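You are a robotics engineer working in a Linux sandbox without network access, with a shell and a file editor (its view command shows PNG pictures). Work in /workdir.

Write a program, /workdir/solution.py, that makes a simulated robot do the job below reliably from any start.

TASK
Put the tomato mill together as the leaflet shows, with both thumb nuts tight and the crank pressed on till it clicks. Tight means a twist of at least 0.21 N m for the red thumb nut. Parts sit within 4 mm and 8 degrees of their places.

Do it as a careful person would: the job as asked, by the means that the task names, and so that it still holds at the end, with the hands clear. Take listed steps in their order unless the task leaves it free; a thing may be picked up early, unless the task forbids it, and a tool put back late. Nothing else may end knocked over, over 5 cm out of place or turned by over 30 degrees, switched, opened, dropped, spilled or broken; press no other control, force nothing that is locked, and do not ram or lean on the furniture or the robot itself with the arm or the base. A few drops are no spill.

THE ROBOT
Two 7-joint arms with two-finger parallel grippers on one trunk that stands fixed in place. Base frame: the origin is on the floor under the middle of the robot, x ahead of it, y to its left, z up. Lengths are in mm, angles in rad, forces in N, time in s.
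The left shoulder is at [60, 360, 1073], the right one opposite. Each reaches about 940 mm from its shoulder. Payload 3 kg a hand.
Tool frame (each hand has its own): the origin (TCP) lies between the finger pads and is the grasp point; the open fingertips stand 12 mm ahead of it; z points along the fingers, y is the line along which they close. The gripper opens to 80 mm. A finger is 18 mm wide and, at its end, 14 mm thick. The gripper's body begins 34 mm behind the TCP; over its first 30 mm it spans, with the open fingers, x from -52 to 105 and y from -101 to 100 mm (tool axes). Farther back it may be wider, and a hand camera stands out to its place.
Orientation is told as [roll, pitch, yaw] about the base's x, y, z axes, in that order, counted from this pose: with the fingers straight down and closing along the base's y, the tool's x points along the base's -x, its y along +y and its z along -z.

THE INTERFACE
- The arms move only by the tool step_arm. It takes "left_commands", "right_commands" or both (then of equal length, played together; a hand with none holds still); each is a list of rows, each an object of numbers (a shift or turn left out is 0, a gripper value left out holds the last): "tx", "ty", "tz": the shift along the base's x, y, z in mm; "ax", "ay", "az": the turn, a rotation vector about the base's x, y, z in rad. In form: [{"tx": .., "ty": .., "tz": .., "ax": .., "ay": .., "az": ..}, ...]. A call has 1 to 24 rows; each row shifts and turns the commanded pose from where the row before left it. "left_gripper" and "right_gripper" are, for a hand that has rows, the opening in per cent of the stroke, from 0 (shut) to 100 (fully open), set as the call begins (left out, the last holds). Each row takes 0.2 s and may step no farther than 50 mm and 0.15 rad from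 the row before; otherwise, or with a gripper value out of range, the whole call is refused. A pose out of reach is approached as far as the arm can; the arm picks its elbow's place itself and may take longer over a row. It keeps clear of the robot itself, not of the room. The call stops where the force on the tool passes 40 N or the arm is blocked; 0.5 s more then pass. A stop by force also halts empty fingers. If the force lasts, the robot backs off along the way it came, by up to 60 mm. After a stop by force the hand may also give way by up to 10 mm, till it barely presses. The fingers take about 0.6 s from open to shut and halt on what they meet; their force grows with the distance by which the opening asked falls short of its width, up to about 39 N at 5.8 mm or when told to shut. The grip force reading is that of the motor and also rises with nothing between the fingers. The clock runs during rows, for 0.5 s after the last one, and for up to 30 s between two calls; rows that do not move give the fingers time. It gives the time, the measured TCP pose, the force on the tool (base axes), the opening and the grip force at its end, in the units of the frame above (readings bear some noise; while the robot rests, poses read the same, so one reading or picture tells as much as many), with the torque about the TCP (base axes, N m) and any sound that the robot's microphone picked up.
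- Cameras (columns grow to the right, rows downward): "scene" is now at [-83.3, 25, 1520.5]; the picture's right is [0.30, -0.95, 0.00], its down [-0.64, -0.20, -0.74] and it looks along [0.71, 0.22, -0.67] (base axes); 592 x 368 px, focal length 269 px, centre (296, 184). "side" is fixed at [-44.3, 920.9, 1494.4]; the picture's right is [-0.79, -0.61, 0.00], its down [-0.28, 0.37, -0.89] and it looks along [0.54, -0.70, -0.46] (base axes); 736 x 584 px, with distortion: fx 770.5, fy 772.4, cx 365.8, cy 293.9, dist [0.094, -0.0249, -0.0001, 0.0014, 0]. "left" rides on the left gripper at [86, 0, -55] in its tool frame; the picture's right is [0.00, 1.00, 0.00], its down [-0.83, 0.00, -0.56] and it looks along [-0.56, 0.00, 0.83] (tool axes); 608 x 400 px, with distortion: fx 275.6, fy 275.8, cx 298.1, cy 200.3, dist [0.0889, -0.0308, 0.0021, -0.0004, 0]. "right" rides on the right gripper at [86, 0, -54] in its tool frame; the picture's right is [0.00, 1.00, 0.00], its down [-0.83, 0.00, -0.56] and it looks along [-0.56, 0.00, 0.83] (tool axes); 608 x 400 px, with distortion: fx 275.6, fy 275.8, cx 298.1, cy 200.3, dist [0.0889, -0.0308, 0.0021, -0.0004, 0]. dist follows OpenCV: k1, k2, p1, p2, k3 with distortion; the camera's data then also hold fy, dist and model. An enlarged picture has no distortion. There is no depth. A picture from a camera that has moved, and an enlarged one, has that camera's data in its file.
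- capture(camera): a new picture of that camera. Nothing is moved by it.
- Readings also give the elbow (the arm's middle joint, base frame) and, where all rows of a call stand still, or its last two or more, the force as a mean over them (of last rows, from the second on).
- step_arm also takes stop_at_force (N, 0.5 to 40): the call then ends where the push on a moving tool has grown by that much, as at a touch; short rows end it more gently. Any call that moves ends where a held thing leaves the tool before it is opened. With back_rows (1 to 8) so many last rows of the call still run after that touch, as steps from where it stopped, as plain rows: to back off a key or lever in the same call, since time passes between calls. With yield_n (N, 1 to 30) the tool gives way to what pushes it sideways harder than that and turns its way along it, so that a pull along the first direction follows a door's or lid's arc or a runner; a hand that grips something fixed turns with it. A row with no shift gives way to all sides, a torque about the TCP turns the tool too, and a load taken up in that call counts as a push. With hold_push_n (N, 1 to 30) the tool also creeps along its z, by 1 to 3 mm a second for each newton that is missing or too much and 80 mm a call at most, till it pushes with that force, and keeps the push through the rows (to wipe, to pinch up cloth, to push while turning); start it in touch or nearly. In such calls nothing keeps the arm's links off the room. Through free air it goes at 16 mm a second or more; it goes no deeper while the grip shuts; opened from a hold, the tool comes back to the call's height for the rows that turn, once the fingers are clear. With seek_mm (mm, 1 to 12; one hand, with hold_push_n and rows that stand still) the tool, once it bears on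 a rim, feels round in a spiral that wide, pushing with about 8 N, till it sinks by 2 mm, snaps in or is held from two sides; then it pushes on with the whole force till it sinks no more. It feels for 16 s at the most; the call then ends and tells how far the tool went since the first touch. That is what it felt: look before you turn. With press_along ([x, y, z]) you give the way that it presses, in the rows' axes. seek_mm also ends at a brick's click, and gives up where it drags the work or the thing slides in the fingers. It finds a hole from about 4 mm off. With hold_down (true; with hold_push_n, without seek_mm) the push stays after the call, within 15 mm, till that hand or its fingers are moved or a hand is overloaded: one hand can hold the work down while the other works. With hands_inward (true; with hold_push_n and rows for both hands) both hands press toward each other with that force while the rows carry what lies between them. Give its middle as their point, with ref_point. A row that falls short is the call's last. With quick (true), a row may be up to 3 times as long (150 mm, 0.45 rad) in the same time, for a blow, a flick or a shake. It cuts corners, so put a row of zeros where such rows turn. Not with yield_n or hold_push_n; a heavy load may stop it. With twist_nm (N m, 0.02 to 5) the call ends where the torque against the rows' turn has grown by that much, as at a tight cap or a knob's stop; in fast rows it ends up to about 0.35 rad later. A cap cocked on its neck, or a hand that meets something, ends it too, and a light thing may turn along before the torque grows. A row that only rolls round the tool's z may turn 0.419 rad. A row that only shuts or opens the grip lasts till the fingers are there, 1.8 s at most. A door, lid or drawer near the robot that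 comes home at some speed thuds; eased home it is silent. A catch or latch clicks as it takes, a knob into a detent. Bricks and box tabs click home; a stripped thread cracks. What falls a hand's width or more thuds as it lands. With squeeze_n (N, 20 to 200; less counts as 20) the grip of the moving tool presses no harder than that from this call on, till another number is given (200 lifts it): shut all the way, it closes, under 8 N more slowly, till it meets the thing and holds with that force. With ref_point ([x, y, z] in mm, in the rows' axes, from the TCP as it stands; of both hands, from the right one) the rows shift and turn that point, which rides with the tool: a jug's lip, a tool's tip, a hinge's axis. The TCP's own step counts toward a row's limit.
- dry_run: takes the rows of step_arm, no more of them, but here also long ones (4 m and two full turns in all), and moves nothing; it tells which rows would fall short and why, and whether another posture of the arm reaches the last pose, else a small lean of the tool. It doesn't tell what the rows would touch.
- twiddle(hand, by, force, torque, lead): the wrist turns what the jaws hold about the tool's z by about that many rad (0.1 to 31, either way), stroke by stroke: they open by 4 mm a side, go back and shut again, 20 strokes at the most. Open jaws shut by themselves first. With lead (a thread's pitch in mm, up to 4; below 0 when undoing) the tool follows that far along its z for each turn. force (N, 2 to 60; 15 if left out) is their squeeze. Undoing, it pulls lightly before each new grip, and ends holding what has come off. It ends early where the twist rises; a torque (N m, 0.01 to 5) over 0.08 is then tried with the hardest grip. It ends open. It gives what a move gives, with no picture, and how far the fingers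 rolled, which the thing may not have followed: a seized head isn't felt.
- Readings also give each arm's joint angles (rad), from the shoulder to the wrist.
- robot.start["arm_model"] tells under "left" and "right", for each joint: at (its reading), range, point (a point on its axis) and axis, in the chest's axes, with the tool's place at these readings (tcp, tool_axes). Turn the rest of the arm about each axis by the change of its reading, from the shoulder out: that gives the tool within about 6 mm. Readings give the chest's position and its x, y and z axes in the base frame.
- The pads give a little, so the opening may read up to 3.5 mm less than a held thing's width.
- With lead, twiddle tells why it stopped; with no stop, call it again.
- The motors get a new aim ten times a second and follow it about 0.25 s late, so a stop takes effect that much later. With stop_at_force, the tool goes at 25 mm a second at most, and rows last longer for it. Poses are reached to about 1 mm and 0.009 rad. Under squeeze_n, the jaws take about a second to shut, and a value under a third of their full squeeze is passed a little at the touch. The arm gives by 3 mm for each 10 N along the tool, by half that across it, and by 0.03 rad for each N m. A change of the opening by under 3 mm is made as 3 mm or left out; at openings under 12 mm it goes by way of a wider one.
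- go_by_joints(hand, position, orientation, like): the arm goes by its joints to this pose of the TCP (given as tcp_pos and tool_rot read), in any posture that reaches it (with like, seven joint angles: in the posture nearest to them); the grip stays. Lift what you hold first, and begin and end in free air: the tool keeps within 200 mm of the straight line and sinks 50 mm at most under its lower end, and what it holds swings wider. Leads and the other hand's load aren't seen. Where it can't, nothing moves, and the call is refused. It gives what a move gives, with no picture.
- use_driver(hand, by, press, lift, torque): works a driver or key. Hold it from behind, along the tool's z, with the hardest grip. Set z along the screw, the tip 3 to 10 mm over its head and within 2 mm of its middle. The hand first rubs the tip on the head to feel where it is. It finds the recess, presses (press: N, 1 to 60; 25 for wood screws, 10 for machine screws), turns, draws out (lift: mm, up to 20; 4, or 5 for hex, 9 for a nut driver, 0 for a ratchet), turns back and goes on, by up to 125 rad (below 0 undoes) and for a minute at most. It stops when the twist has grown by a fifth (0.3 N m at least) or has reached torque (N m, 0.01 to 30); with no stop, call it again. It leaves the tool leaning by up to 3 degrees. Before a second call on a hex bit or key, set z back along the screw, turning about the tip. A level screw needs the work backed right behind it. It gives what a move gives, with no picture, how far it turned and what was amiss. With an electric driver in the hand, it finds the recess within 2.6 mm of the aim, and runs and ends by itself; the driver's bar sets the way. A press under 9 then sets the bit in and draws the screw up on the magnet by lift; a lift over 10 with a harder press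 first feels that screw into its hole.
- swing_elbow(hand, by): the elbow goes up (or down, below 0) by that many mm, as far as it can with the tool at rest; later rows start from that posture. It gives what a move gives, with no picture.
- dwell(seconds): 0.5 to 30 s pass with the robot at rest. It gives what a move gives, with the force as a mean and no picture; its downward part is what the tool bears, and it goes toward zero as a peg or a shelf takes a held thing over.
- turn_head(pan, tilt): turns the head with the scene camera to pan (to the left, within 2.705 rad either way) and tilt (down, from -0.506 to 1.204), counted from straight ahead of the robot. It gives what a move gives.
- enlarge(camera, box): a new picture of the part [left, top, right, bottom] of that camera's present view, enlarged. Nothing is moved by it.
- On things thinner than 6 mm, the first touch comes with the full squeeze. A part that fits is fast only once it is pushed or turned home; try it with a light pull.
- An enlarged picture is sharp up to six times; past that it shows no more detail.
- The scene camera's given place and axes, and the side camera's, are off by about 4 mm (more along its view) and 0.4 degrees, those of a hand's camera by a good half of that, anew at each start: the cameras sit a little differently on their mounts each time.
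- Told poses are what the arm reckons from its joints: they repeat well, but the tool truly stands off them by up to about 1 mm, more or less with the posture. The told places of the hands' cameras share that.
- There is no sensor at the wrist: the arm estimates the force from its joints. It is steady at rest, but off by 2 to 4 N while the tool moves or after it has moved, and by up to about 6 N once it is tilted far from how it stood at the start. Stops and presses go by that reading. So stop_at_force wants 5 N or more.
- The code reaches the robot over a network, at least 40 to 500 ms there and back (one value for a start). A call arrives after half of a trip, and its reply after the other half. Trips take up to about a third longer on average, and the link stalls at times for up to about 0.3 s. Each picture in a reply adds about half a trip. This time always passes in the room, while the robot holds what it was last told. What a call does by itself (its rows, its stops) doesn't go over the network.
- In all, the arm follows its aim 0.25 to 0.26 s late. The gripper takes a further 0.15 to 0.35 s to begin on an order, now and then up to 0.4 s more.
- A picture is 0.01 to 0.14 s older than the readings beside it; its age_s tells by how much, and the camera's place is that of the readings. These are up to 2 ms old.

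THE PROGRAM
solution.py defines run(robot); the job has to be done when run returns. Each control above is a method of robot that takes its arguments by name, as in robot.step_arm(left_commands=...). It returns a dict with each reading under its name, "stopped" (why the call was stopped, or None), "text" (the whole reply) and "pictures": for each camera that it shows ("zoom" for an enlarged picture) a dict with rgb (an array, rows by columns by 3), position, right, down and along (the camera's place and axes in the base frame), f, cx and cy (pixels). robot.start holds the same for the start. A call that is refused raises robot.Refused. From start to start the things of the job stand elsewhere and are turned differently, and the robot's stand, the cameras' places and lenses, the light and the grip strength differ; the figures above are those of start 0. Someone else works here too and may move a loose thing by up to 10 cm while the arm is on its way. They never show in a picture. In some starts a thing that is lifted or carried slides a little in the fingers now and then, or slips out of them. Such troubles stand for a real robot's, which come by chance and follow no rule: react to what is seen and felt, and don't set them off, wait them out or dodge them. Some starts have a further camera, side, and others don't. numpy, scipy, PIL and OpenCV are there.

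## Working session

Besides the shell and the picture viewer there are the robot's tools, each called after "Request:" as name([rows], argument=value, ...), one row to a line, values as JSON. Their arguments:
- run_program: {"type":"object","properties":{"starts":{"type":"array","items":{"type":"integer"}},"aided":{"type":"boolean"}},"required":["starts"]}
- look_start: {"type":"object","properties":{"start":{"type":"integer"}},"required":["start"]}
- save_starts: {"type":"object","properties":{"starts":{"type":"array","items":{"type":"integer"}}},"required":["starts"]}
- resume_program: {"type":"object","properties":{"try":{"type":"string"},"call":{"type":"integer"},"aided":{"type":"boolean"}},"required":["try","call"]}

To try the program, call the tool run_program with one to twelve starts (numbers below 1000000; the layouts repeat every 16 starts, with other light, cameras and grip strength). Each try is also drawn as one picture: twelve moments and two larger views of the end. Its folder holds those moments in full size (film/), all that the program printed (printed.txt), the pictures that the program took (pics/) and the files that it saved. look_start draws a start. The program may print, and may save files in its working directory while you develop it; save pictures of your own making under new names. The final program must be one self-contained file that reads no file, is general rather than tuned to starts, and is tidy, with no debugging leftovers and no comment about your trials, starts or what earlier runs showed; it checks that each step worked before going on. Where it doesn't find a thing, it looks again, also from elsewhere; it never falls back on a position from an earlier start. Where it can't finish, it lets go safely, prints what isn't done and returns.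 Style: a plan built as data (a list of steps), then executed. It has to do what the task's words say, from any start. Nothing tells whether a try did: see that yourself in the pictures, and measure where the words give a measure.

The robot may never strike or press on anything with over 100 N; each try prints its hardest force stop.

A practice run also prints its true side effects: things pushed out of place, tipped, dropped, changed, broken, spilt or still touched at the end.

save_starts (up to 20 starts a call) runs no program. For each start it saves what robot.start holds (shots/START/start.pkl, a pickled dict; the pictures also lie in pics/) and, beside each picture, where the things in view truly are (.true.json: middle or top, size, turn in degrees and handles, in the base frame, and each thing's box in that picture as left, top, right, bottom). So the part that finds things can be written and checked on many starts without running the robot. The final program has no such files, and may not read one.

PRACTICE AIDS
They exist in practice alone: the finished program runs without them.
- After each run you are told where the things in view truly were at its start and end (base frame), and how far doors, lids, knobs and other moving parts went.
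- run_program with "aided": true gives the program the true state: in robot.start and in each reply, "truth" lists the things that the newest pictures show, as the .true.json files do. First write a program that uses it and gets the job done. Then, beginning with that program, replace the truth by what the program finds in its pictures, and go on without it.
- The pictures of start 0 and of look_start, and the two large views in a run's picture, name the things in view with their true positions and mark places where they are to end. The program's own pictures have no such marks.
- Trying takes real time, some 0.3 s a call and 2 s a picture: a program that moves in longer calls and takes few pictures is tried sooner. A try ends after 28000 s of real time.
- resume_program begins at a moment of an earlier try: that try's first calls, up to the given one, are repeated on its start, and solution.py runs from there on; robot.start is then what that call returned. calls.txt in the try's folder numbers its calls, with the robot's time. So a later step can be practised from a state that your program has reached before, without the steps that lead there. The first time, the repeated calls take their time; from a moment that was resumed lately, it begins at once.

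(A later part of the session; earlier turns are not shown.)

```bash
cd /workdir && cat src/e_arm.py src/f_space.py
```

```text
# ---------------------------------------------------------------- arms

DOWN = np.diag([-1.0, 1.0, -1.0])
PICTURE = np.array([608, 400])
TOUCH = 6.0
ROW_KEYS = ('tx', 'ty', 'tz', 'ax', 'ay', 'az')


class Setback(Exception):
    """Something did not go as meant; the step may be tried again."""


def heading(yaw, pitch=0.0):
    """The tool's axes: fingers down, leaning by pitch about their closing line, turned by yaw."""
    return turn(Z * yaw) @ turn(Y * pitch) @ DOWN


@dataclass
class Load:
    """What a hand holds: its name, its pose in the tool's frame, and the stretch of it between the pads."""
    name: str
    pose: np.ndarray
    hold: 'Hold'


class Arm:
    """One arm with its gripper and hand camera."""

    def __init__(self, robot, name):
        self.robot, self.name = robot, name
        self.side = 1 if name == 'left' else -1
        self.model = {k: np.array(v, float) for k, v in robot.start['arm_model'][name].items()}
        self.chest = pose(robot.start['chest position'], np.array(robot.start['chest axes'], float).T)
        self.shoulder = apply(self.chest, self.model['point'][0])
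        self.rest = pose(self.shoulder + (260, 0, 120), heading(-0.4 * self.side))
        self.note(robot.start)
        self.aim, self.load = self.tool, None
        self.lens = robot.start['pictures'][name]
        self.mount = self.told_mount = inverse(self.tool) @ told_camera(self.lens)

    def note(self, reply):
        def get(key):
            return np.array(reply[f'{self.name}_{key}'], float)

        self.tool = pose(get('tcp_pos'), Rotation.from_euler('xyz', get('tool_rot')).as_matrix() @ DOWN)
        self.joints, self.force, self.gap = get('joint angles'), get('force'), float(get('finger_gap'))
        self.reply = reply
        return reply

    def forward(self, joints):
        """The tool's pose and each joint's point and axis at these angles."""
        R, p, points, axes = self.chest[:3, :3], self.chest[:3, 3], [], []
        for point, axis, by in zip(self.model['point'], self.model['axis'], joints - self.model['at']):
            points.append(R @ point + p)
            axes.append(R @ axis)
            R = R @ turn(axis * by)
            p = points[-1] - R @ point
        return pose(R @ self.model['tcp'] + p, R @ self.model['tool_axes'].T), np.array(points), np.array(axes)

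    def posture(self, T):
        """Easy joint angles, elbow up, that put the tool at T, or None."""
        wrist = apply(T, (0, 0, -207))
        if np.linalg.norm(wrist - self.shoulder) > 803:
            return None
        low, high = self.model['range'].T + np.array([[0.1], [-0.1]])
        low[3], high[3] = 0.62, high[3] + 0.07
        middle, free = (low[6] + high[6]) / 2, np.array([1, 1, 0.15, 1, 1, 1, 1.0])
        q, worst = np.array([0, 0.3, 0, 2.0, 0, 0.9, 0]), math.inf
        for count in range(30):
            now, points, axes = self.forward(q)
            miss = np.concatenate([(T[:3, 3] - now[:3, 3]) / 400, rotvec(T[:3, :3] @ now[:3, :3].T)])
            before, worst = worst, np.abs(miss).max()
            if worst < 0.002:
                return q if low[6] <= q[6] <= high[6] and abs(q[2]) < 0.7 else None
            if count > 8 and worst > 0.97 * before:
                break
            jac = np.vstack([np.cross(axes, now[:3, 3] - points).T / 400, axes.T])
            step = free * (jac.T @ np.linalg.solve(jac * free @ jac.T + 0.002 * np.eye(6), miss))
            q = q + step * min(1.0, 0.6 / np.abs(step).max())
            q[:6] = q[:6].clip(low[:6], high[:6])
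            q[6] = (q[6] - middle + math.pi) % (2 * math.pi) + middle - math.pi
        return None

    def strain(self, joints):
        """How near the joints are to their ends, or the arm to its full stretch."""
        low, high = self.model['range'].T
        slack = np.r_[joints - low, high - joints, joints[3] - 0.5]
        return float(np.square((1 - slack / 0.7).clip(0)).sum())

    def azimuth(self, point):
        return math.atan2(point[1] - self.shoulder[1], point[0] - self.shoulder[0])

    def play(self, rows, **options):
        """One step_arm call; gives why it stopped, if it did."""
        reply = self.note(self.robot.step_arm(**{f'{self.name}_commands': rows}, **options))
        for row in rows:
            step = np.array([row.get(k, 0.0) for k in ROW_KEYS])
            self.aim = nudged(self.aim, step, self.aim[:3, 3])
        if reply['stopped'] or 'hold_push_n' in options or not self.is_at(self.aim, 4.0):
            self.aim = self.tool
        return reply['stopped']

    def is_at(self, T, within):
        off = inverse(self.tool) @ T
        return np.linalg.norm(off[:3, 3]) < within and np.linalg.norm(rotvec(off)) < within / 100

    def follow(self, corners, pace=40.0, **options):
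        """Go through these poses in straight lines, at most pace mm a row; gives why it stopped, if it did."""
        steps, at = [], self.aim
        for T in corners:
            step = np.r_[T[:3, 3] - at[:3, 3], rotvec(T[:3, :3] @ at[:3, :3].T)]
            count = math.ceil(max(np.linalg.norm(step[:3]) / pace, np.linalg.norm(step[3:]) / 0.14))
            if np.abs(step).max() > 1e-6:
                steps, at = steps + [step / count] * count, T
        rows = [dict(zip(ROW_KEYS, map(float, step))) for step in steps]
        for k in range(0, len(rows), 24):
            stopped = self.play(rows[k:k + 24], **options)
            if stopped:
                return stopped
        return None

    def swing_to(self, T, joints):
        """Go to pose T by the joints, into that posture; gives why it stopped, if it did."""
        angles = Rotation.from_matrix(T[:3, :3] @ DOWN).as_euler('xyz')
        reply = self.note(self.robot.go_by_joints(hand=self.name, position=T[:3, 3].tolist(),
                                                  orientation=angles.tolist(), like=joints.tolist()))
        self.aim = T if self.is_at(T, 4.0) else self.tool
        return reply['stopped']

    def advance(self, shift, pace):
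        """Shift the tool gently, and stop at a touch; gives why it stopped, if it did."""
        return self.follow([shifted(self.aim, shift)], pace, stop_at_force=TOUCH)

    def home_in(self, T, point=(0, 0, 0)):
        """Take out the arm's small errors, so that this point of the tool comes to where T puts it."""
        for _ in range(4):
            miss = np.r_[apply(T, point) - apply(self.tool, point), rotvec(T[:3, :3] @ self.tool[:3, :3].T)]
            if np.linalg.norm(miss[:3]) < 0.35 and np.linalg.norm(miss[3:]) < 0.004:
                return
            self.follow([nudged(self.aim, 0.8 * miss, apply(self.aim, point))])

    def jaws(self, gap, **options):
        share = float(np.clip(100 * gap / STROKE, 0, 100))
        self.play([{}] * 5, **{f'{self.name}_gripper': share}, **options)

    def twiddle(self, **options):
        reply = self.note(self.robot.twiddle(hand=self.name, **options))
        self.aim = self.tool
        return reply

    def roll(self, by):
        """Roll about the tool's z and rest; gives the twist against a clockwise roll."""
        self.play([dict(zip(ROW_KEYS[3:], (by * self.tool[:3, 2]).tolist())), {}, {}, {}])
        return -self.tool[:3, 2] @ self.reply[f'{self.name}_wrist_torque']

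    def proof_twist(self, twist):
        """Grip what lies between the open jaws and turn it by small steps, up to that twist; gives the twist felt."""
        gap, felt = self.gap, []
        idle = np.mean([self.roll(-0.035) for _ in range(6)])
        self.jaws(0)
        while len(felt) < 4 or len(felt) < 12 and np.mean(felt[-4:]) < twist:
            felt.append(self.roll(0.035) - idle)
        self.jaws(gap)
        return np.mean(felt[-4:])

    def holds(self):
        return self.load is not None and -4.5 < self.gap - self.load.hold.width < 3.0

    def check_load(self):
        if self.load and not self.holds():
            name, self.load = self.load.name, None
            raise Setback(f'the {name} has slipped out')

    def viewpoint(self, point, azimuth, slant, distance):
        """The tool's pose from which the camera sees a point along that azimuth, slant rad off the plumb line."""
        R = heading(azimuth, float(np.clip(0.5 - slant, 0, 0.3)))
        sight = turn(Z * azimuth) @ (math.sin(slant), 0, -math.cos(slant))
        return pose(point - distance * sight - R @ self.mount[:3, 3], R)

    def pixel(self, point):
        """Where a point lies in the camera's whole picture, and how deep."""
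        local = apply(inverse(self.tool @ self.mount), point)
        depth = max(local[2], 30.0)
        return local[:2] / depth * self.lens['f'] + (self.lens['cx'], self.lens['cy']), depth

    def sees(self, point):
        return np.all(np.abs(self.pixel(point)[0] - PICTURE / 2) < PICTURE / 2 - 10)

    def zoom(self, point, radius):
        """An enlarged view of the ball of that radius round a point."""
        middle, depth = self.pixel(point)
        height = np.clip(2 * radius * self.lens['f'] / depth, PICTURE[1] / 6, PICTURE[1])
        size = np.floor(PICTURE * height / PICTURE[1])
        corner = np.rint(np.clip(middle - size / 2, 0, PICTURE - size))
        box = [int(b) for b in (*corner, *(corner + size))]
        picture = self.robot.enlarge(camera=self.name, box=box)['pictures']['zoom']
        self.tool = told_camera(picture) @ inverse(self.told_mount)
        hand = [(Mesh(*finger_solids(self.gap)), self.tool)]
        if self.load:
            hand.append((MESHES[kind_of(self.load.name)], self.tool @ self.load.pose))
        return View(picture, self.tool, self.mount, hand)

    def sight_fingers(self):
        """Find how the camera sits on the hand from views of the open fingers; gives those views."""
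        views = [self.zoom(apply(self.tool, (2, side * 50, -3)), 21) for side in (-1, 1)]
        for view in views:
            view.hidden_by = []
        fingers, tool = Mesh(*finger_solids(STROKE)), views[0].tool
        T = tool
        for doubt in (3.0, 0.7):
            T, sure = fit(fingers, T, views, [doubt] * 3, (0.003, 0.001, 0.003), tool, (0, 0, 0), 800)
        if sure > 0.4:
            self.mount = inverse(T) @ tool @ self.mount
        return views if sure > 0.4 else []


# ---------------------------------------------------------------- free space

WALL, SILL, SILL_FROM = 570.0, 60.0, 235.0  # in the board's frame: the wall past its right end, with a window sill


def kind_of(name):
    return name.split()[-1]


def hand_boxes(gap, load=None):
    """The gripper, with a margin round its body, and what it holds, as boxes (low, high) in the tool's frame."""
    boxes = [((-22, -104, -64), (22, 104, -31)), ((-35, -104, -110), (35, 104, -58)),
             ((-56, -22, -110), (0, 22, -40)), ((68, -20, -90), (112, 20, -43)),
             ((0, -12, -110), (80, 12, -62)), ((-52, -52, -270), (52, 52, -105))]
    finger = ((9, 0, 14.3, -6, 9.4), (6.3, 0, 14.3, -6, 12), (10, 8, 20.5, -14, -6), (11, 12, 26, -34, -14))
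    for (half, inner, outer, top, bottom), side in itertools.product(finger, (-1, 1)):
        ys = sorted((side * (gap / 2 + inner), side * (gap / 2 + outer)))
        boxes.append(((-half, ys[0], top), (half, ys[1], bottom)))
    if load:
        points = apply(load.pose, MESHES[kind_of(load.name)].verts)
        boxes.append((points.min(0), points.max(0)))
    return np.array(boxes, float)


def box_corners(boxes):
    ends = np.array(list(itertools.product((0, 1), repeat=3)))
    return np.where(ends[:, None], boxes[:, 1], boxes[:, 0]).reshape(-1, 3)


BOARD_RIM = np.array([(x, y, 0) for x in np.arange(-BOARD_X, BOARD_X, 3) for y in (-BOARD_Y, BOARD_Y)]
                     + [(x, y, 0) for x in (-BOARD_X, BOARD_X) for y in np.arange(-BOARD_Y, BOARD_Y, 3)])


class Space:
    """The room that the board, the counter, the wall and the given things leave."""

    def __init__(self, poses):
        clouds = [apply(T, MESHES[kind_of(name)].cloud) for name, T in poses.items() if name != 'board']
        self.things = np.concatenate(clouds + [apply(poses['board'], FIXTURES.cloud)])
        self.points = np.r_[self.things, apply(poses['board'], BOARD_RIM)].astype(np.float32)
        self.to_board = inverse(poses['board'])

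    def headroom(self, points, radius=0.0):
        """How far the nearest of these balls is from the board, the counter or the wall."""
        x, y, z = apply(self.to_board, points).T
        off_board = (np.abs(x) > BOARD_X + radius) | (np.abs(y) > BOARD_Y + radius)
        by_sill = np.abs(z - SILL_FROM - 35) < 35 + radius
        return float((np.minimum(z + BOARD_THICKNESS * off_board, WALL - SILL * by_sill - x) - radius).min())

    def hand_room(self, T, boxes, also=np.zeros((0, 3))):
        """The least gap round a hand at T, up to 30 mm; also gives further points to keep off."""
        corners = box_corners(boxes)
        room = min(30.0, self.headroom(apply(T, corners)))
        if room < 0:
            return room
        local = apply(inverse(T), np.r_[self.points, also])
        local = local[np.all((local > corners.min(0) - room) & (local < corners.max(0) + room), 1)]
        for low, high in boxes:
            outside = np.maximum(np.maximum(low - local, local - high), 0)
            room = min(room, math.sqrt(np.einsum('ij,ij->i', outside, outside).min(initial=900.0)))
        return room

    def arm_room(self, arm, joints):
        """The least gap round the elbow, the forearm and the wrist."""
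        points = arm.forward(joints)[1]
        balls = np.array([points[3], (points[3] + points[4]) / 2, points[4]])
        nearest = min(np.linalg.norm(self.points - ball, axis=1).min() for ball in balls)
        return min(self.headroom(balls, 85.0), nearest - 85.0)

    def effort(self, arm, poses, boxes, least, also=np.zeros((0, 3))):
        """What it costs to put the hand at these poses, or None if it is out of reach or has under least mm."""
        room = 30.0
        if np.linalg.norm(flat(poses[0][:3, 3] - arm.rest[:3, 3] * (1, -1, 1))) < 270:
            return None
        for T in poses:
            room = min(room, self.hand_room(T, boxes, also))
            if room < least:
                return None
        strain = 0.0
        for T in poses[:1] + poses[1:][-1:]:
            joints = arm.posture(T)
            if joints is None or self.arm_room(arm, joints) < 0:
                return None
            strain = max(strain, arm.strain(joints))
        across = max(0.0, -arm.side * poses[0][1, 3])
        return strain + across / 250 + 0.25 * max(0.0, least + 2.0 - room)

    def route(self, arm, goal):
        """A way to the goal through free air, rising as far as it must: its poses and the posture at its end."""
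        boxes = hand_boxes(arm.gap, arm.load)
        top = BOARD_TOP + CLEAR + boxes[:, 1, 2].max()
        near = np.linalg.norm(goal[:3, 3] - arm.aim[:3, 3]) < 150
        least = min(15.0, self.hand_room(arm.aim, boxes) - 1, self.hand_room(goal, boxes) - 1)
        for level in [0.0] * int(near) + [top, top + 50, top + 110]:
            start, end = (shifted(T, Z * max(0.0, level - T[2, 3])) for T in (arm.aim, goal))
            first, last = arm.joints if start[2, 3] == arm.aim[2, 3] else arm.posture(start), arm.posture(end)
            if first is None or last is None:
                continue
            count = math.ceil(max(np.linalg.norm(end[:3, 3] - start[:3, 3]) / 33, np.abs(last - first).max() / 0.11))
            postures = np.linspace(first, last, count + 1)[1:-1]
            middle = [arm.forward(q)[0] for q in postures]
            sweeps = [shifted(a, share * (b - a)[:3, 3]) for a, b in ((arm.aim, start), (goal, end))
                      for share in np.linspace(0, 1, int((b - a)[2, 3] // 25) + 2)[1:]]
            if all(self.hand_room(T, boxes) >= least for T in middle + sweeps) \
                    and all(self.arm_room(arm, q) > -15 for q in postures):
                return [start] + middle + [end], last if level else None
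        raise Setback(f'the {arm.name} hand has no free way')
```

```bash
cd /workdir && cat src/g_bench.py src/h_grips.py
```

```text
# ---------------------------------------------------------------- finding things

SURE = 0.36
THINGS = ('leaflet', 'bowl', 'bar', 'disc', 'crank', 'first nut', 'second nut', 'rotor', 'spring', 'bush')
BULKY = ('leaflet', 'bowl', 'bar')
VANTAGES = ((0.0, 0.45, 560), (0.6, 0.45, 430), (-0.6, 0.45, 430), (0.0, 0.15, 430))  # side, slant, distance


class Bench:
    """Where everything is, and the looking that finds it out."""

    def __init__(self, robot):
        self.robot = robot
        self.arms = [Arm(robot, 'left'), Arm(robot, 'right')]
        self.poses, self.fitted, self.overview = {}, [], None

    def space(self, *without):
        return Space({name: T for name, T in self.poses.items() if name not in without})

    def solids(self, *without):
        """The known things as (mesh, pose), to be allowed for in pictures."""
        return [(FIXTURES if name == 'board' else MESHES[kind_of(name)], T)
                for name, T in self.poses.items() if name not in without]

    def place(self, name, T):
        """Note a thing's pose; the fitted parts go with the bowl."""
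        if name == 'bowl':
            for part in self.fitted:
                self.poses[part] = T @ inverse(self.poses['bowl']) @ self.poses[part]
        self.poses[name] = T

    def move(self, arm, goal):
        """Bring a hand to the goal; long ways go by the joints, which keeps the elbow up."""
        way, joints = self.space().route(arm, goal)
        stopped = None
        if joints is not None:
            with suppress(self.robot.Refused):
                stopped = arm.follow(way[:1]) or arm.swing_to(way[-1], joints)
                way = []
        stopped = stopped or arm.follow(way + [goal])
        arm.check_load()
        if stopped or not arm.is_at(goal, 4.0):
            raise Setback(f'the {arm.name} hand did not get there ({stopped})')

    def park(self, arm):
        if not arm.is_at(arm.rest, 20):
            self.move(arm, arm.rest)

    def travel(self, arm, goal):
        """Bring a hand to the goal, with the other one out of its way."""
        self.park(self.arms[arm is self.arms[0]])
        self.move(arm, goal)

    def nearer_arm(self, point):
        return min(self.arms, key=lambda arm: np.linalg.norm(point - arm.shoulder))

    def viewpoints(self, arm, name, point, distance):
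        """Two free poses that show a point from directions about square to each other, or none."""
        space, boxes, options = self.space(), hand_boxes(STROKE), []
        others = [cloud for mesh, T in self.solids(name, *self.fitted) for cloud in [apply(T, mesh.cloud) - point]]
        others = np.concatenate(others)
        others = others[others[:, 2] > 12]
        for side in np.arange(-4, 5) * 0.4:
            for slant, stretch in ((0.5, 1.0), (0.5, 1.35), (0.25, 1.35), (0.4, 1.9)):
                T = arm.viewpoint(point, arm.azimuth(point) + side, slant, distance * stretch)
                sight = unit(apply(T, arm.mount[:3, 3]) - point)
                blocked = np.linalg.norm(np.cross(others, sight), axis=1).min(initial=99) < 10
                effort = space.effort(arm, [T], boxes, 15.0)
                if effort is not None:
                    options.append((side, effort + stretch + 2 * blocked + 0.1 * abs(side), T))
                    if not blocked:
                        break
        pairs = [(a[1] + b[1] + abs(abs(a[0] - b[0]) - 1.6), a[2], b[2])
                 for a, b in itertools.combinations(options, 2) if a[0] != b[0]]
        best = min(pairs, key=lambda pair: pair[0])[1:] if pairs else []
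        return sorted(best, key=lambda T: angle_between(T[:3, 0], arm.tool[:3, 0]))

    def close_views(self, arm, name, point, radius):
        views = []
        for T in self.viewpoints(arm, name, point, 150 + 1.2 * radius):
            self.travel(arm, T)
            if arm.gap < STROKE - 5:
                arm.jaws(STROKE)
            views.append(arm.zoom(point, radius))
            views[-1].hidden_by = views[-1].hand + self.solids(name)
        return views

    def inspect(self, name, guess, arm=None):
        """Look closely where a thing is thought to be; tells whether it is there, and notes its pose."""
        kind = kind_of(name)
        point, radius = apply(guess, MESHES[kind].middle), min(MESHES[kind].radius, 118) + 14
        known, self.poses[name] = self.poses.get(name), guess
        try:
            first = arm or self.nearer_arm(point)
            views = self.close_views(first, name, point, radius)
        finally:
            self.poses.pop(name) if known is None else self.poses.update({name: known})
        if kind == 'bowl':
            for view in views:
                view.hidden_by = view.hand + self.solids(name)
        T, sure = identify(kind, guess, views) if views else (guess, 0.0)
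        socket = apply(self.poses['board'], np.add(SOCKET, 7 * Z))
        if sure < SURE or kind != 'rotor' and np.linalg.norm(apply(T, MESHES[kind].middle) - socket) < 8:
            return False
        self.place(name, T)
        return True

    def take_overview(self, side, slant, distance):
        """Views of the whole work top from above: (spots, view) for small things, and wide views."""
        board, tiles, wide = self.poses['board'], [], []
        for arm in self.arms:
            centre = apply(board, (-230 * arm.side, 20, 0))
            for stretch in (1.0, 0.85, 1.2):
                T = arm.viewpoint(centre, side - 0.15 * arm.side, slant, distance * stretch)
                if self.space().effort(arm, [T], hand_boxes(STROKE), 15.0) is not None:
                    break
            else:
                continue
            self.move(arm, T) if distance > 500 else self.travel(arm, T)
            wide.append(arm.zoom(centre, 1000))
            for x, y in itertools.product((60, 240, 420), (-110, 80, 270)):
                spot = apply(board, (-x * arm.side, y, -3))
                tiles.append((grid(spot, 105, 3.0), arm.zoom(spot, 150)))
        return tiles, wide

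    def candidates(self, name):
        """Poses at which the overview seems to show a thing, likeliest first."""
        kind = kind_of(name)
        core, (tiles, wide) = ROUND_CORES.get(kind, MESHES[kind]), self.overview
        if kind in BULKY:
            offsets = itertools.product((-330, 0, 330), (350,) if kind == 'leaflet' else (50,))
            spots = [apply(self.poses['board'], (x, y, -14 * (kind == 'leaflet'))) for x, y in offsets]
            tiles = [(grid(spot, (250, 170), 5.0), view) for spot in spots for view in wide]
        hits, slack = [], 4.0 if kind in BULKY else 2.2
        for spots, view in tiles:
            view.hidden_by = view.masked = view.hand + self.solids(name)
            best = distinct(scan(core, WAYS_OF_LYING[kind], spots, [view], slack)[:150], core, 25, 2)
            hits += [(score, T, view) for score, T in best]
        checked = []
        for score, T, view in sorted(hits, key=lambda hit: -hit[0])[:10]:
            T, sure = fit(core, T, [view], (slack, slack, 1.0), (min(0.1, 3 / core.radius),) * 3, count=250)
            checked.append((score + sure * colours_agree(core, T, [view]), T))
        return [T for _, T in distinct(sorted(checked, key=lambda hit: -hit[0]), core, 25, 3)]

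    def search(self, name):
        """Look for a thing all over the work top, from one vantage after another."""
        for vantage in [None] * (self.overview is not None) + list(VANTAGES):
            if vantage:
                self.overview = self.take_overview(*vantage)
            for T in self.candidates(name):
                if name == 'leaflet':
                    return self.place(name, T)
                if self.inspect(name, T):
                    return
        raise Setback(f'the {name} is nowhere to be seen')

    def locate(self, name, arm=None):
        """Make sure of a thing's pose, with that arm's camera if one is given."""
        if name in self.poses and self.inspect(name, self.poses[name], arm):
            return
        self.overview = None
        self.search(name)
        if arm and not self.inspect(name, self.poses[name], arm):
            raise Setback(f'the {arm.name} hand cannot see the {name}')

    def find_board(self):
        for rise, pitch in ((140, -0.05), (200, -0.25), (90, 0.1)):
            for arm in self.arms:
                over = pose(arm.shoulder + (310, -140 * arm.side, rise), heading(-0.15 * arm.side, pitch))
                arm.follow([shifted(arm.aim, Z * max(0.0, over[2, 3] - arm.aim[2, 3] - 80)), over])
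                arm.jaws(STROKE)
                arm.sight_fingers()
            views = [arm.zoom(apply(arm.tool, 400 * Z), 1000) for arm in self.arms]
            spots = grid(np.array([600, 0, BOARD_TOP - BOARD_THICKNESS]), (350, 250), 8.0)
            hits = distinct(scan(MESHES['board'], WAYS_OF_LYING['board'], spots, views, 7.0), MESHES['board'], 20, 4)
            tries = [fit(MESHES['board'], T, views, (6, 6, 1), (0.001, 0.001, 0.015), count=900) for _, T in hits]
            T, sure = max(tries, key=lambda t: t[1])
            if sure > SURE:
                return self.place('board', T)
        raise Setback('the board is nowhere to be seen')

    def calibrate(self, arm):
        """Settle how a hand's camera sits, from steep and slanting views of the bowl."""
        point, views, finger_views = apply(self.poses['bowl'], 110 * Z), [], []
        for side, slant in ((-1.1, 0.55), (-1.1, 0.1), (0.0, 0.6), (1.1, 0.1), (1.1, 0.55)):
            T = arm.viewpoint(point, arm.azimuth(point) + side, slant, 300)
            if self.space().effort(arm, [T], hand_boxes(STROKE), 15.0) is not None:
                self.travel(arm, T)
                views.append(arm.zoom(point, 130))
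                finger_views = finger_views or arm.sight_fingers()
        if len(views) > 2 and finger_views:
            arm.mount = fit_camera(arm.mount, self.poses['bowl'], views, finger_views)[0]

    def survey(self):
        self.find_board()
        for name in THINGS:
            self.search(name)
            if name == 'bowl':
                for arm in self.arms:
                    self.calibrate(arm)


# ---------------------------------------------------------------- ways to take a part and to put it down

STEEPEST = math.radians(52)
STANDOFF, SNUG = 45.0, 1.2  # how far back the hand starts its way in, and the least gap round it


@dataclass
class Hold:
    """An upright stretch of a part that the pads can take, and the heights for the TCP on it, best first."""
    width: float
    span: tuple
    heights: tuple
    x: float = 0.0
    round: bool = True  # else the jaws can close only along the part's y


HOLDS = {
    'disc': [Hold(22.0, (3.2, 17), (21.5,))],
    'rotor': [Hold(8.0, (31, 98), (80, 65, 50))],
    'spring': [Hold(17.0, (0, 34), (37, 28, 17))],
    'bar': [Hold(25.6, (0, 7), (9,), x, False) for x in (0, -35, 35)],
    'bush': [Hold(24.0, (5.5, 14.5), (18.5, 10, 1))],
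    'nut': [Hold(29.6, (4, 17), (15.5, 10.5, 3))],
    'crank': [Hold(21.8, (0, 19), (14,), 0, False), Hold(25.0, (26, 42), (34,), 63)],
}
ROLLERS = ('spring', 'bush', 'nut')


@dataclass
class Move:
    """One carry: the arm, where it takes its load with the jaws that far open, and where it leaves it."""
    cost: float
    arm: Arm
    load: Load
    pick: np.ndarray
    opening: float
    leave: np.ndarray = None
    fits: bool = False


def askew(load):
    """The angle between a load's upright and the line of the fingers."""
    return angle_between(load.pose[:3, 2], -Z)


def tool_poses(kind, T):
    """The ways to put the pads on a part at pose T: (cost, tool pose, hold), likeliest first."""
    axis, found = T[:3, 2], []
    level = unit(np.cross(Z if abs(axis[2]) < 0.998 else X, axis))
    for order, hold in enumerate(HOLDS[kind]):
        first, count = (level, 24) if hold.round else (T[:3, 1], 2)
        for spin, lean in itertools.product(np.arange(count) * 2 * math.pi / count, np.radians(range(-180, 180, 5))):
            closing = turn(axis * spin) @ first
            fingers = turn(closing * lean) @ -axis
            if angle_between(fingers, -Z) < STEEPEST:
                R = np.c_[np.cross(closing, fingers), closing, fingers]
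                cost = 2 * abs(lean) + 0.7 * angle_between(fingers, -Z) + abs(closing[2]) + order
                found += [(cost + 0.4 * rank, pose(apply(T, (hold.x, 0, height)), R), hold)
                          for rank, height in enumerate(hold.heights)]
    return sorted(found, key=lambda way: way[0])


def roomy_grip(space, T, own, tool, hold):
    """The tool's pose, raised as far as it must be, and the opening with which the hand gets round a part, or None."""
    line = apply(T, [(hold.x, 0, z) for z in np.arange(*hold.span, 0.5)])
    for rise in (0, 2, 4, 6, 9):
        raised = shifted(tool, rise * Z)
        x, _, z = apply(inverse(raised), line).T
        if ((np.abs(x) < 8) & (z > -6) & (z < 11)).sum() > 8:
            for spare in (16, 8):
                if space.hand_room(raised, hand_boxes(hold.width + spare), own) >= SNUG:
                    return 0.1 * rise + (16 - spare) / 16, raised, hold.width + spare
    return None


def best_move(space, arms, name, T, wanted, ending, failed):
    """The cheapest carry that starts with a wanted grip on a part at pose T and has an ending, or None."""
    own, endings, moves = apply(T, MESHES[kind_of(name)].cloud), {}, []
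    for floor, first, hold in tool_poses(kind_of(name), T):
        if len(moves) > 40 or any(move.cost < floor for move in moves):
            break
        grip = wanted(Load(name, inverse(first) @ T, hold)) and roomy_grip(space, T, own, first, hold)
        if not grip:
            continue
        price, tool, opening = grip
        load, boxes = Load(name, inverse(tool) @ T, hold), hand_boxes(opening)
        way = [tool @ pose(-back * Z) for back in (0, 12, 25, STANDOFF)]
        for arm in arms:
            tried = any(arm is old.arm and np.allclose(tool, old.pick, atol=(0.4, 0.4, 0.4, 6)) for old in failed)
            effort = None if arm.posture(tool) is None else space.effort(arm, way, boxes, SNUG, own)
            if effort is None:
                continue
            spin = load.pose[:3, 0] * (name in ('rotor', 'bar', 'crank'))
            key = arm.name, *np.r_[load.pose[:3, 2:].flat, spin, tool[2, :3]].round(1)
            if key not in endings:
                endings[key] = ending(arm, load, tool[2, :3])
            if endings[key]:
                cost, leave = endings[key]
                moves.append(Move(floor + price + effort + 1.5 * tried + cost, arm, load, tool, opening, leave))
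    return min(moves, key=lambda move: move.cost, default=None)


def fitting(space, arm, load, step, seat):
    """The easiest pose in which the tool can leave its load on the seat: (cost, pose), or None."""
    boxes, options = hand_boxes(load.hold.width + 9), []
    count = 2 if kind_of(load.name) == 'bar' else 24
    for k, R in enumerate(spins(np.eye(3), count)):
        seated = seat @ pose(R=R) @ inverse(load.pose)
        over = shifted(seated, Z * (CLEAR - step.seat[2]))
        if arm.posture(over) is None:
            continue
        for fall in np.arange(0, step.fall + 1, 2):
            tool = shifted(seated, fall * Z)
            if space.hand_room(tool, boxes) >= SNUG:
                effort = space.effort(arm, [tool, shifted(tool, 15 * Z), over], boxes, SNUG)
                if effort is not None:
                    options.append((effort + 0.05 * fall + step.facing * (k > 0), tool))
                break
    return min(options, key=lambda option: option[0], default=None)


def free_spots(space, board, radius, giver, taker):
    """Clear places on the board where one arm may leave a part for an arm to take: (cost, spot), best first."""
    near = (giver.shoulder + taker.shoulder) / 2 * (1, 0.7, 1) + 420 * X
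    spots = apply(board, grid(np.zeros(3), (BOARD_X - 40 - radius, max(BOARD_Y - 45 - radius, 0)), 30.0))
    room = np.array([np.linalg.norm(flat(space.things[::4] - spot), axis=1).min() for spot in spots]) - radius
    reach = np.max([np.linalg.norm(flat(spots - arm.shoulder), axis=1) for arm in (giver, taker)], 0)
    costs = np.linalg.norm(flat(spots - near), axis=1) / 200 + (110 - room).clip(0) / 40 + (reach - 650).clip(0) / 50
    kept = []
    for k in np.argsort(costs):
        if room[k] > 15 and reach[k] < 770 and all(np.linalg.norm(spots[k] - other) > 80 for _, other in kept):
            kept.append((costs[k], spots[k]))
    return kept


def setting_down(space, arm, load, ups, spots):
    """The best pose in which the tool can leave its load on one of the spots: (cost, pose), or None.

    ups are the directions in the tool's frame that may then point up, best first."""
    mesh, boxes = MESHES[kind_of(load.name)], hand_boxes(load.hold.width + 12)
    for rank, up in enumerate(ups):
        lowest = (apply(load.pose, mesh.verts) @ up).min()
        fall = max(0.3, lowest - (box_corners(boxes) @ up).min() + SNUG + 0.2)
        if fall > 3.0 + 0.5 * rank or angle_between(up, -Z) > STEEPEST:
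            continue
        for price, spot in spots[:6]:
            options = []
            for R in spins(swing(DOWN @ up, Z) @ DOWN, 12):
                tool = pose(spot - flat(R @ apply(load.pose, mesh.middle)) + (fall - lowest) * Z, R)
                effort = space.effort(arm, [tool, shifted(tool, 30 * Z), tool @ pose(-STANDOFF * Z)], boxes, SNUG)
                if effort is not None:
                    options.append((0.4 * rank + 0.3 * fall + price + effort, tool))
            if options:
                return min(options, key=lambda option: option[0])
    return None


def choose_move(bench, step, name, failed):
    """The next carry for a part: to its seat if a grip allows that, else to where and how it can be taken better."""
    T, space, seat = bench.poses[name], bench.space(name), bench.poses['bowl'] @ pose(step.seat)
    kind, hold = kind_of(name), HOLDS[kind_of(name)][0]
    move = best_move(space, bench.arms, name, T,
                     lambda load: askew(load) < step.askew + 0.01 and (load.hold.x == 0 or kind == 'bar'),
                     lambda arm, load, up: fitting(space, arm, load, step, seat), failed)
    if move:
        return replace(move, fits=True)
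    square = Load(name, inverse(pose(hold.heights[0] * Z, DOWN)), hold)
    able = [arm for arm in bench.arms if fitting(space, arm, square, step, seat)] or [bench.nearer_arm(seat[:3, 3])]
    spots = {arm: free_spots(space, bench.poses['board'], MESHES[kind].radius, arm, arm if arm in able else able[0])
             for arm in bench.arms}
    upright = np.radians(range(0, 41 if kind == 'rotor' else 16, 5))
    for leans in [upright] + [upright + math.pi / 2] * int(kind in ROLLERS and T[2, 2] < -0.3) + [None]:
        def ending(arm, load, up):
            axis = load.pose[:3, 2]
            ups = [up] if leans is None else [turn(unit(np.cross(axis, -Z)) * lean) @ axis for lean in leans]
            return setting_down(space, arm, load, ups, spots[arm])

        move = best_move(space, bench.arms, name, T,
                         lambda load: leans is None or askew(load) < leans[-1] + STEEPEST, ending, failed)
        if move:
            return move
    raise Setback(f'no hand can get at the {name}')
```

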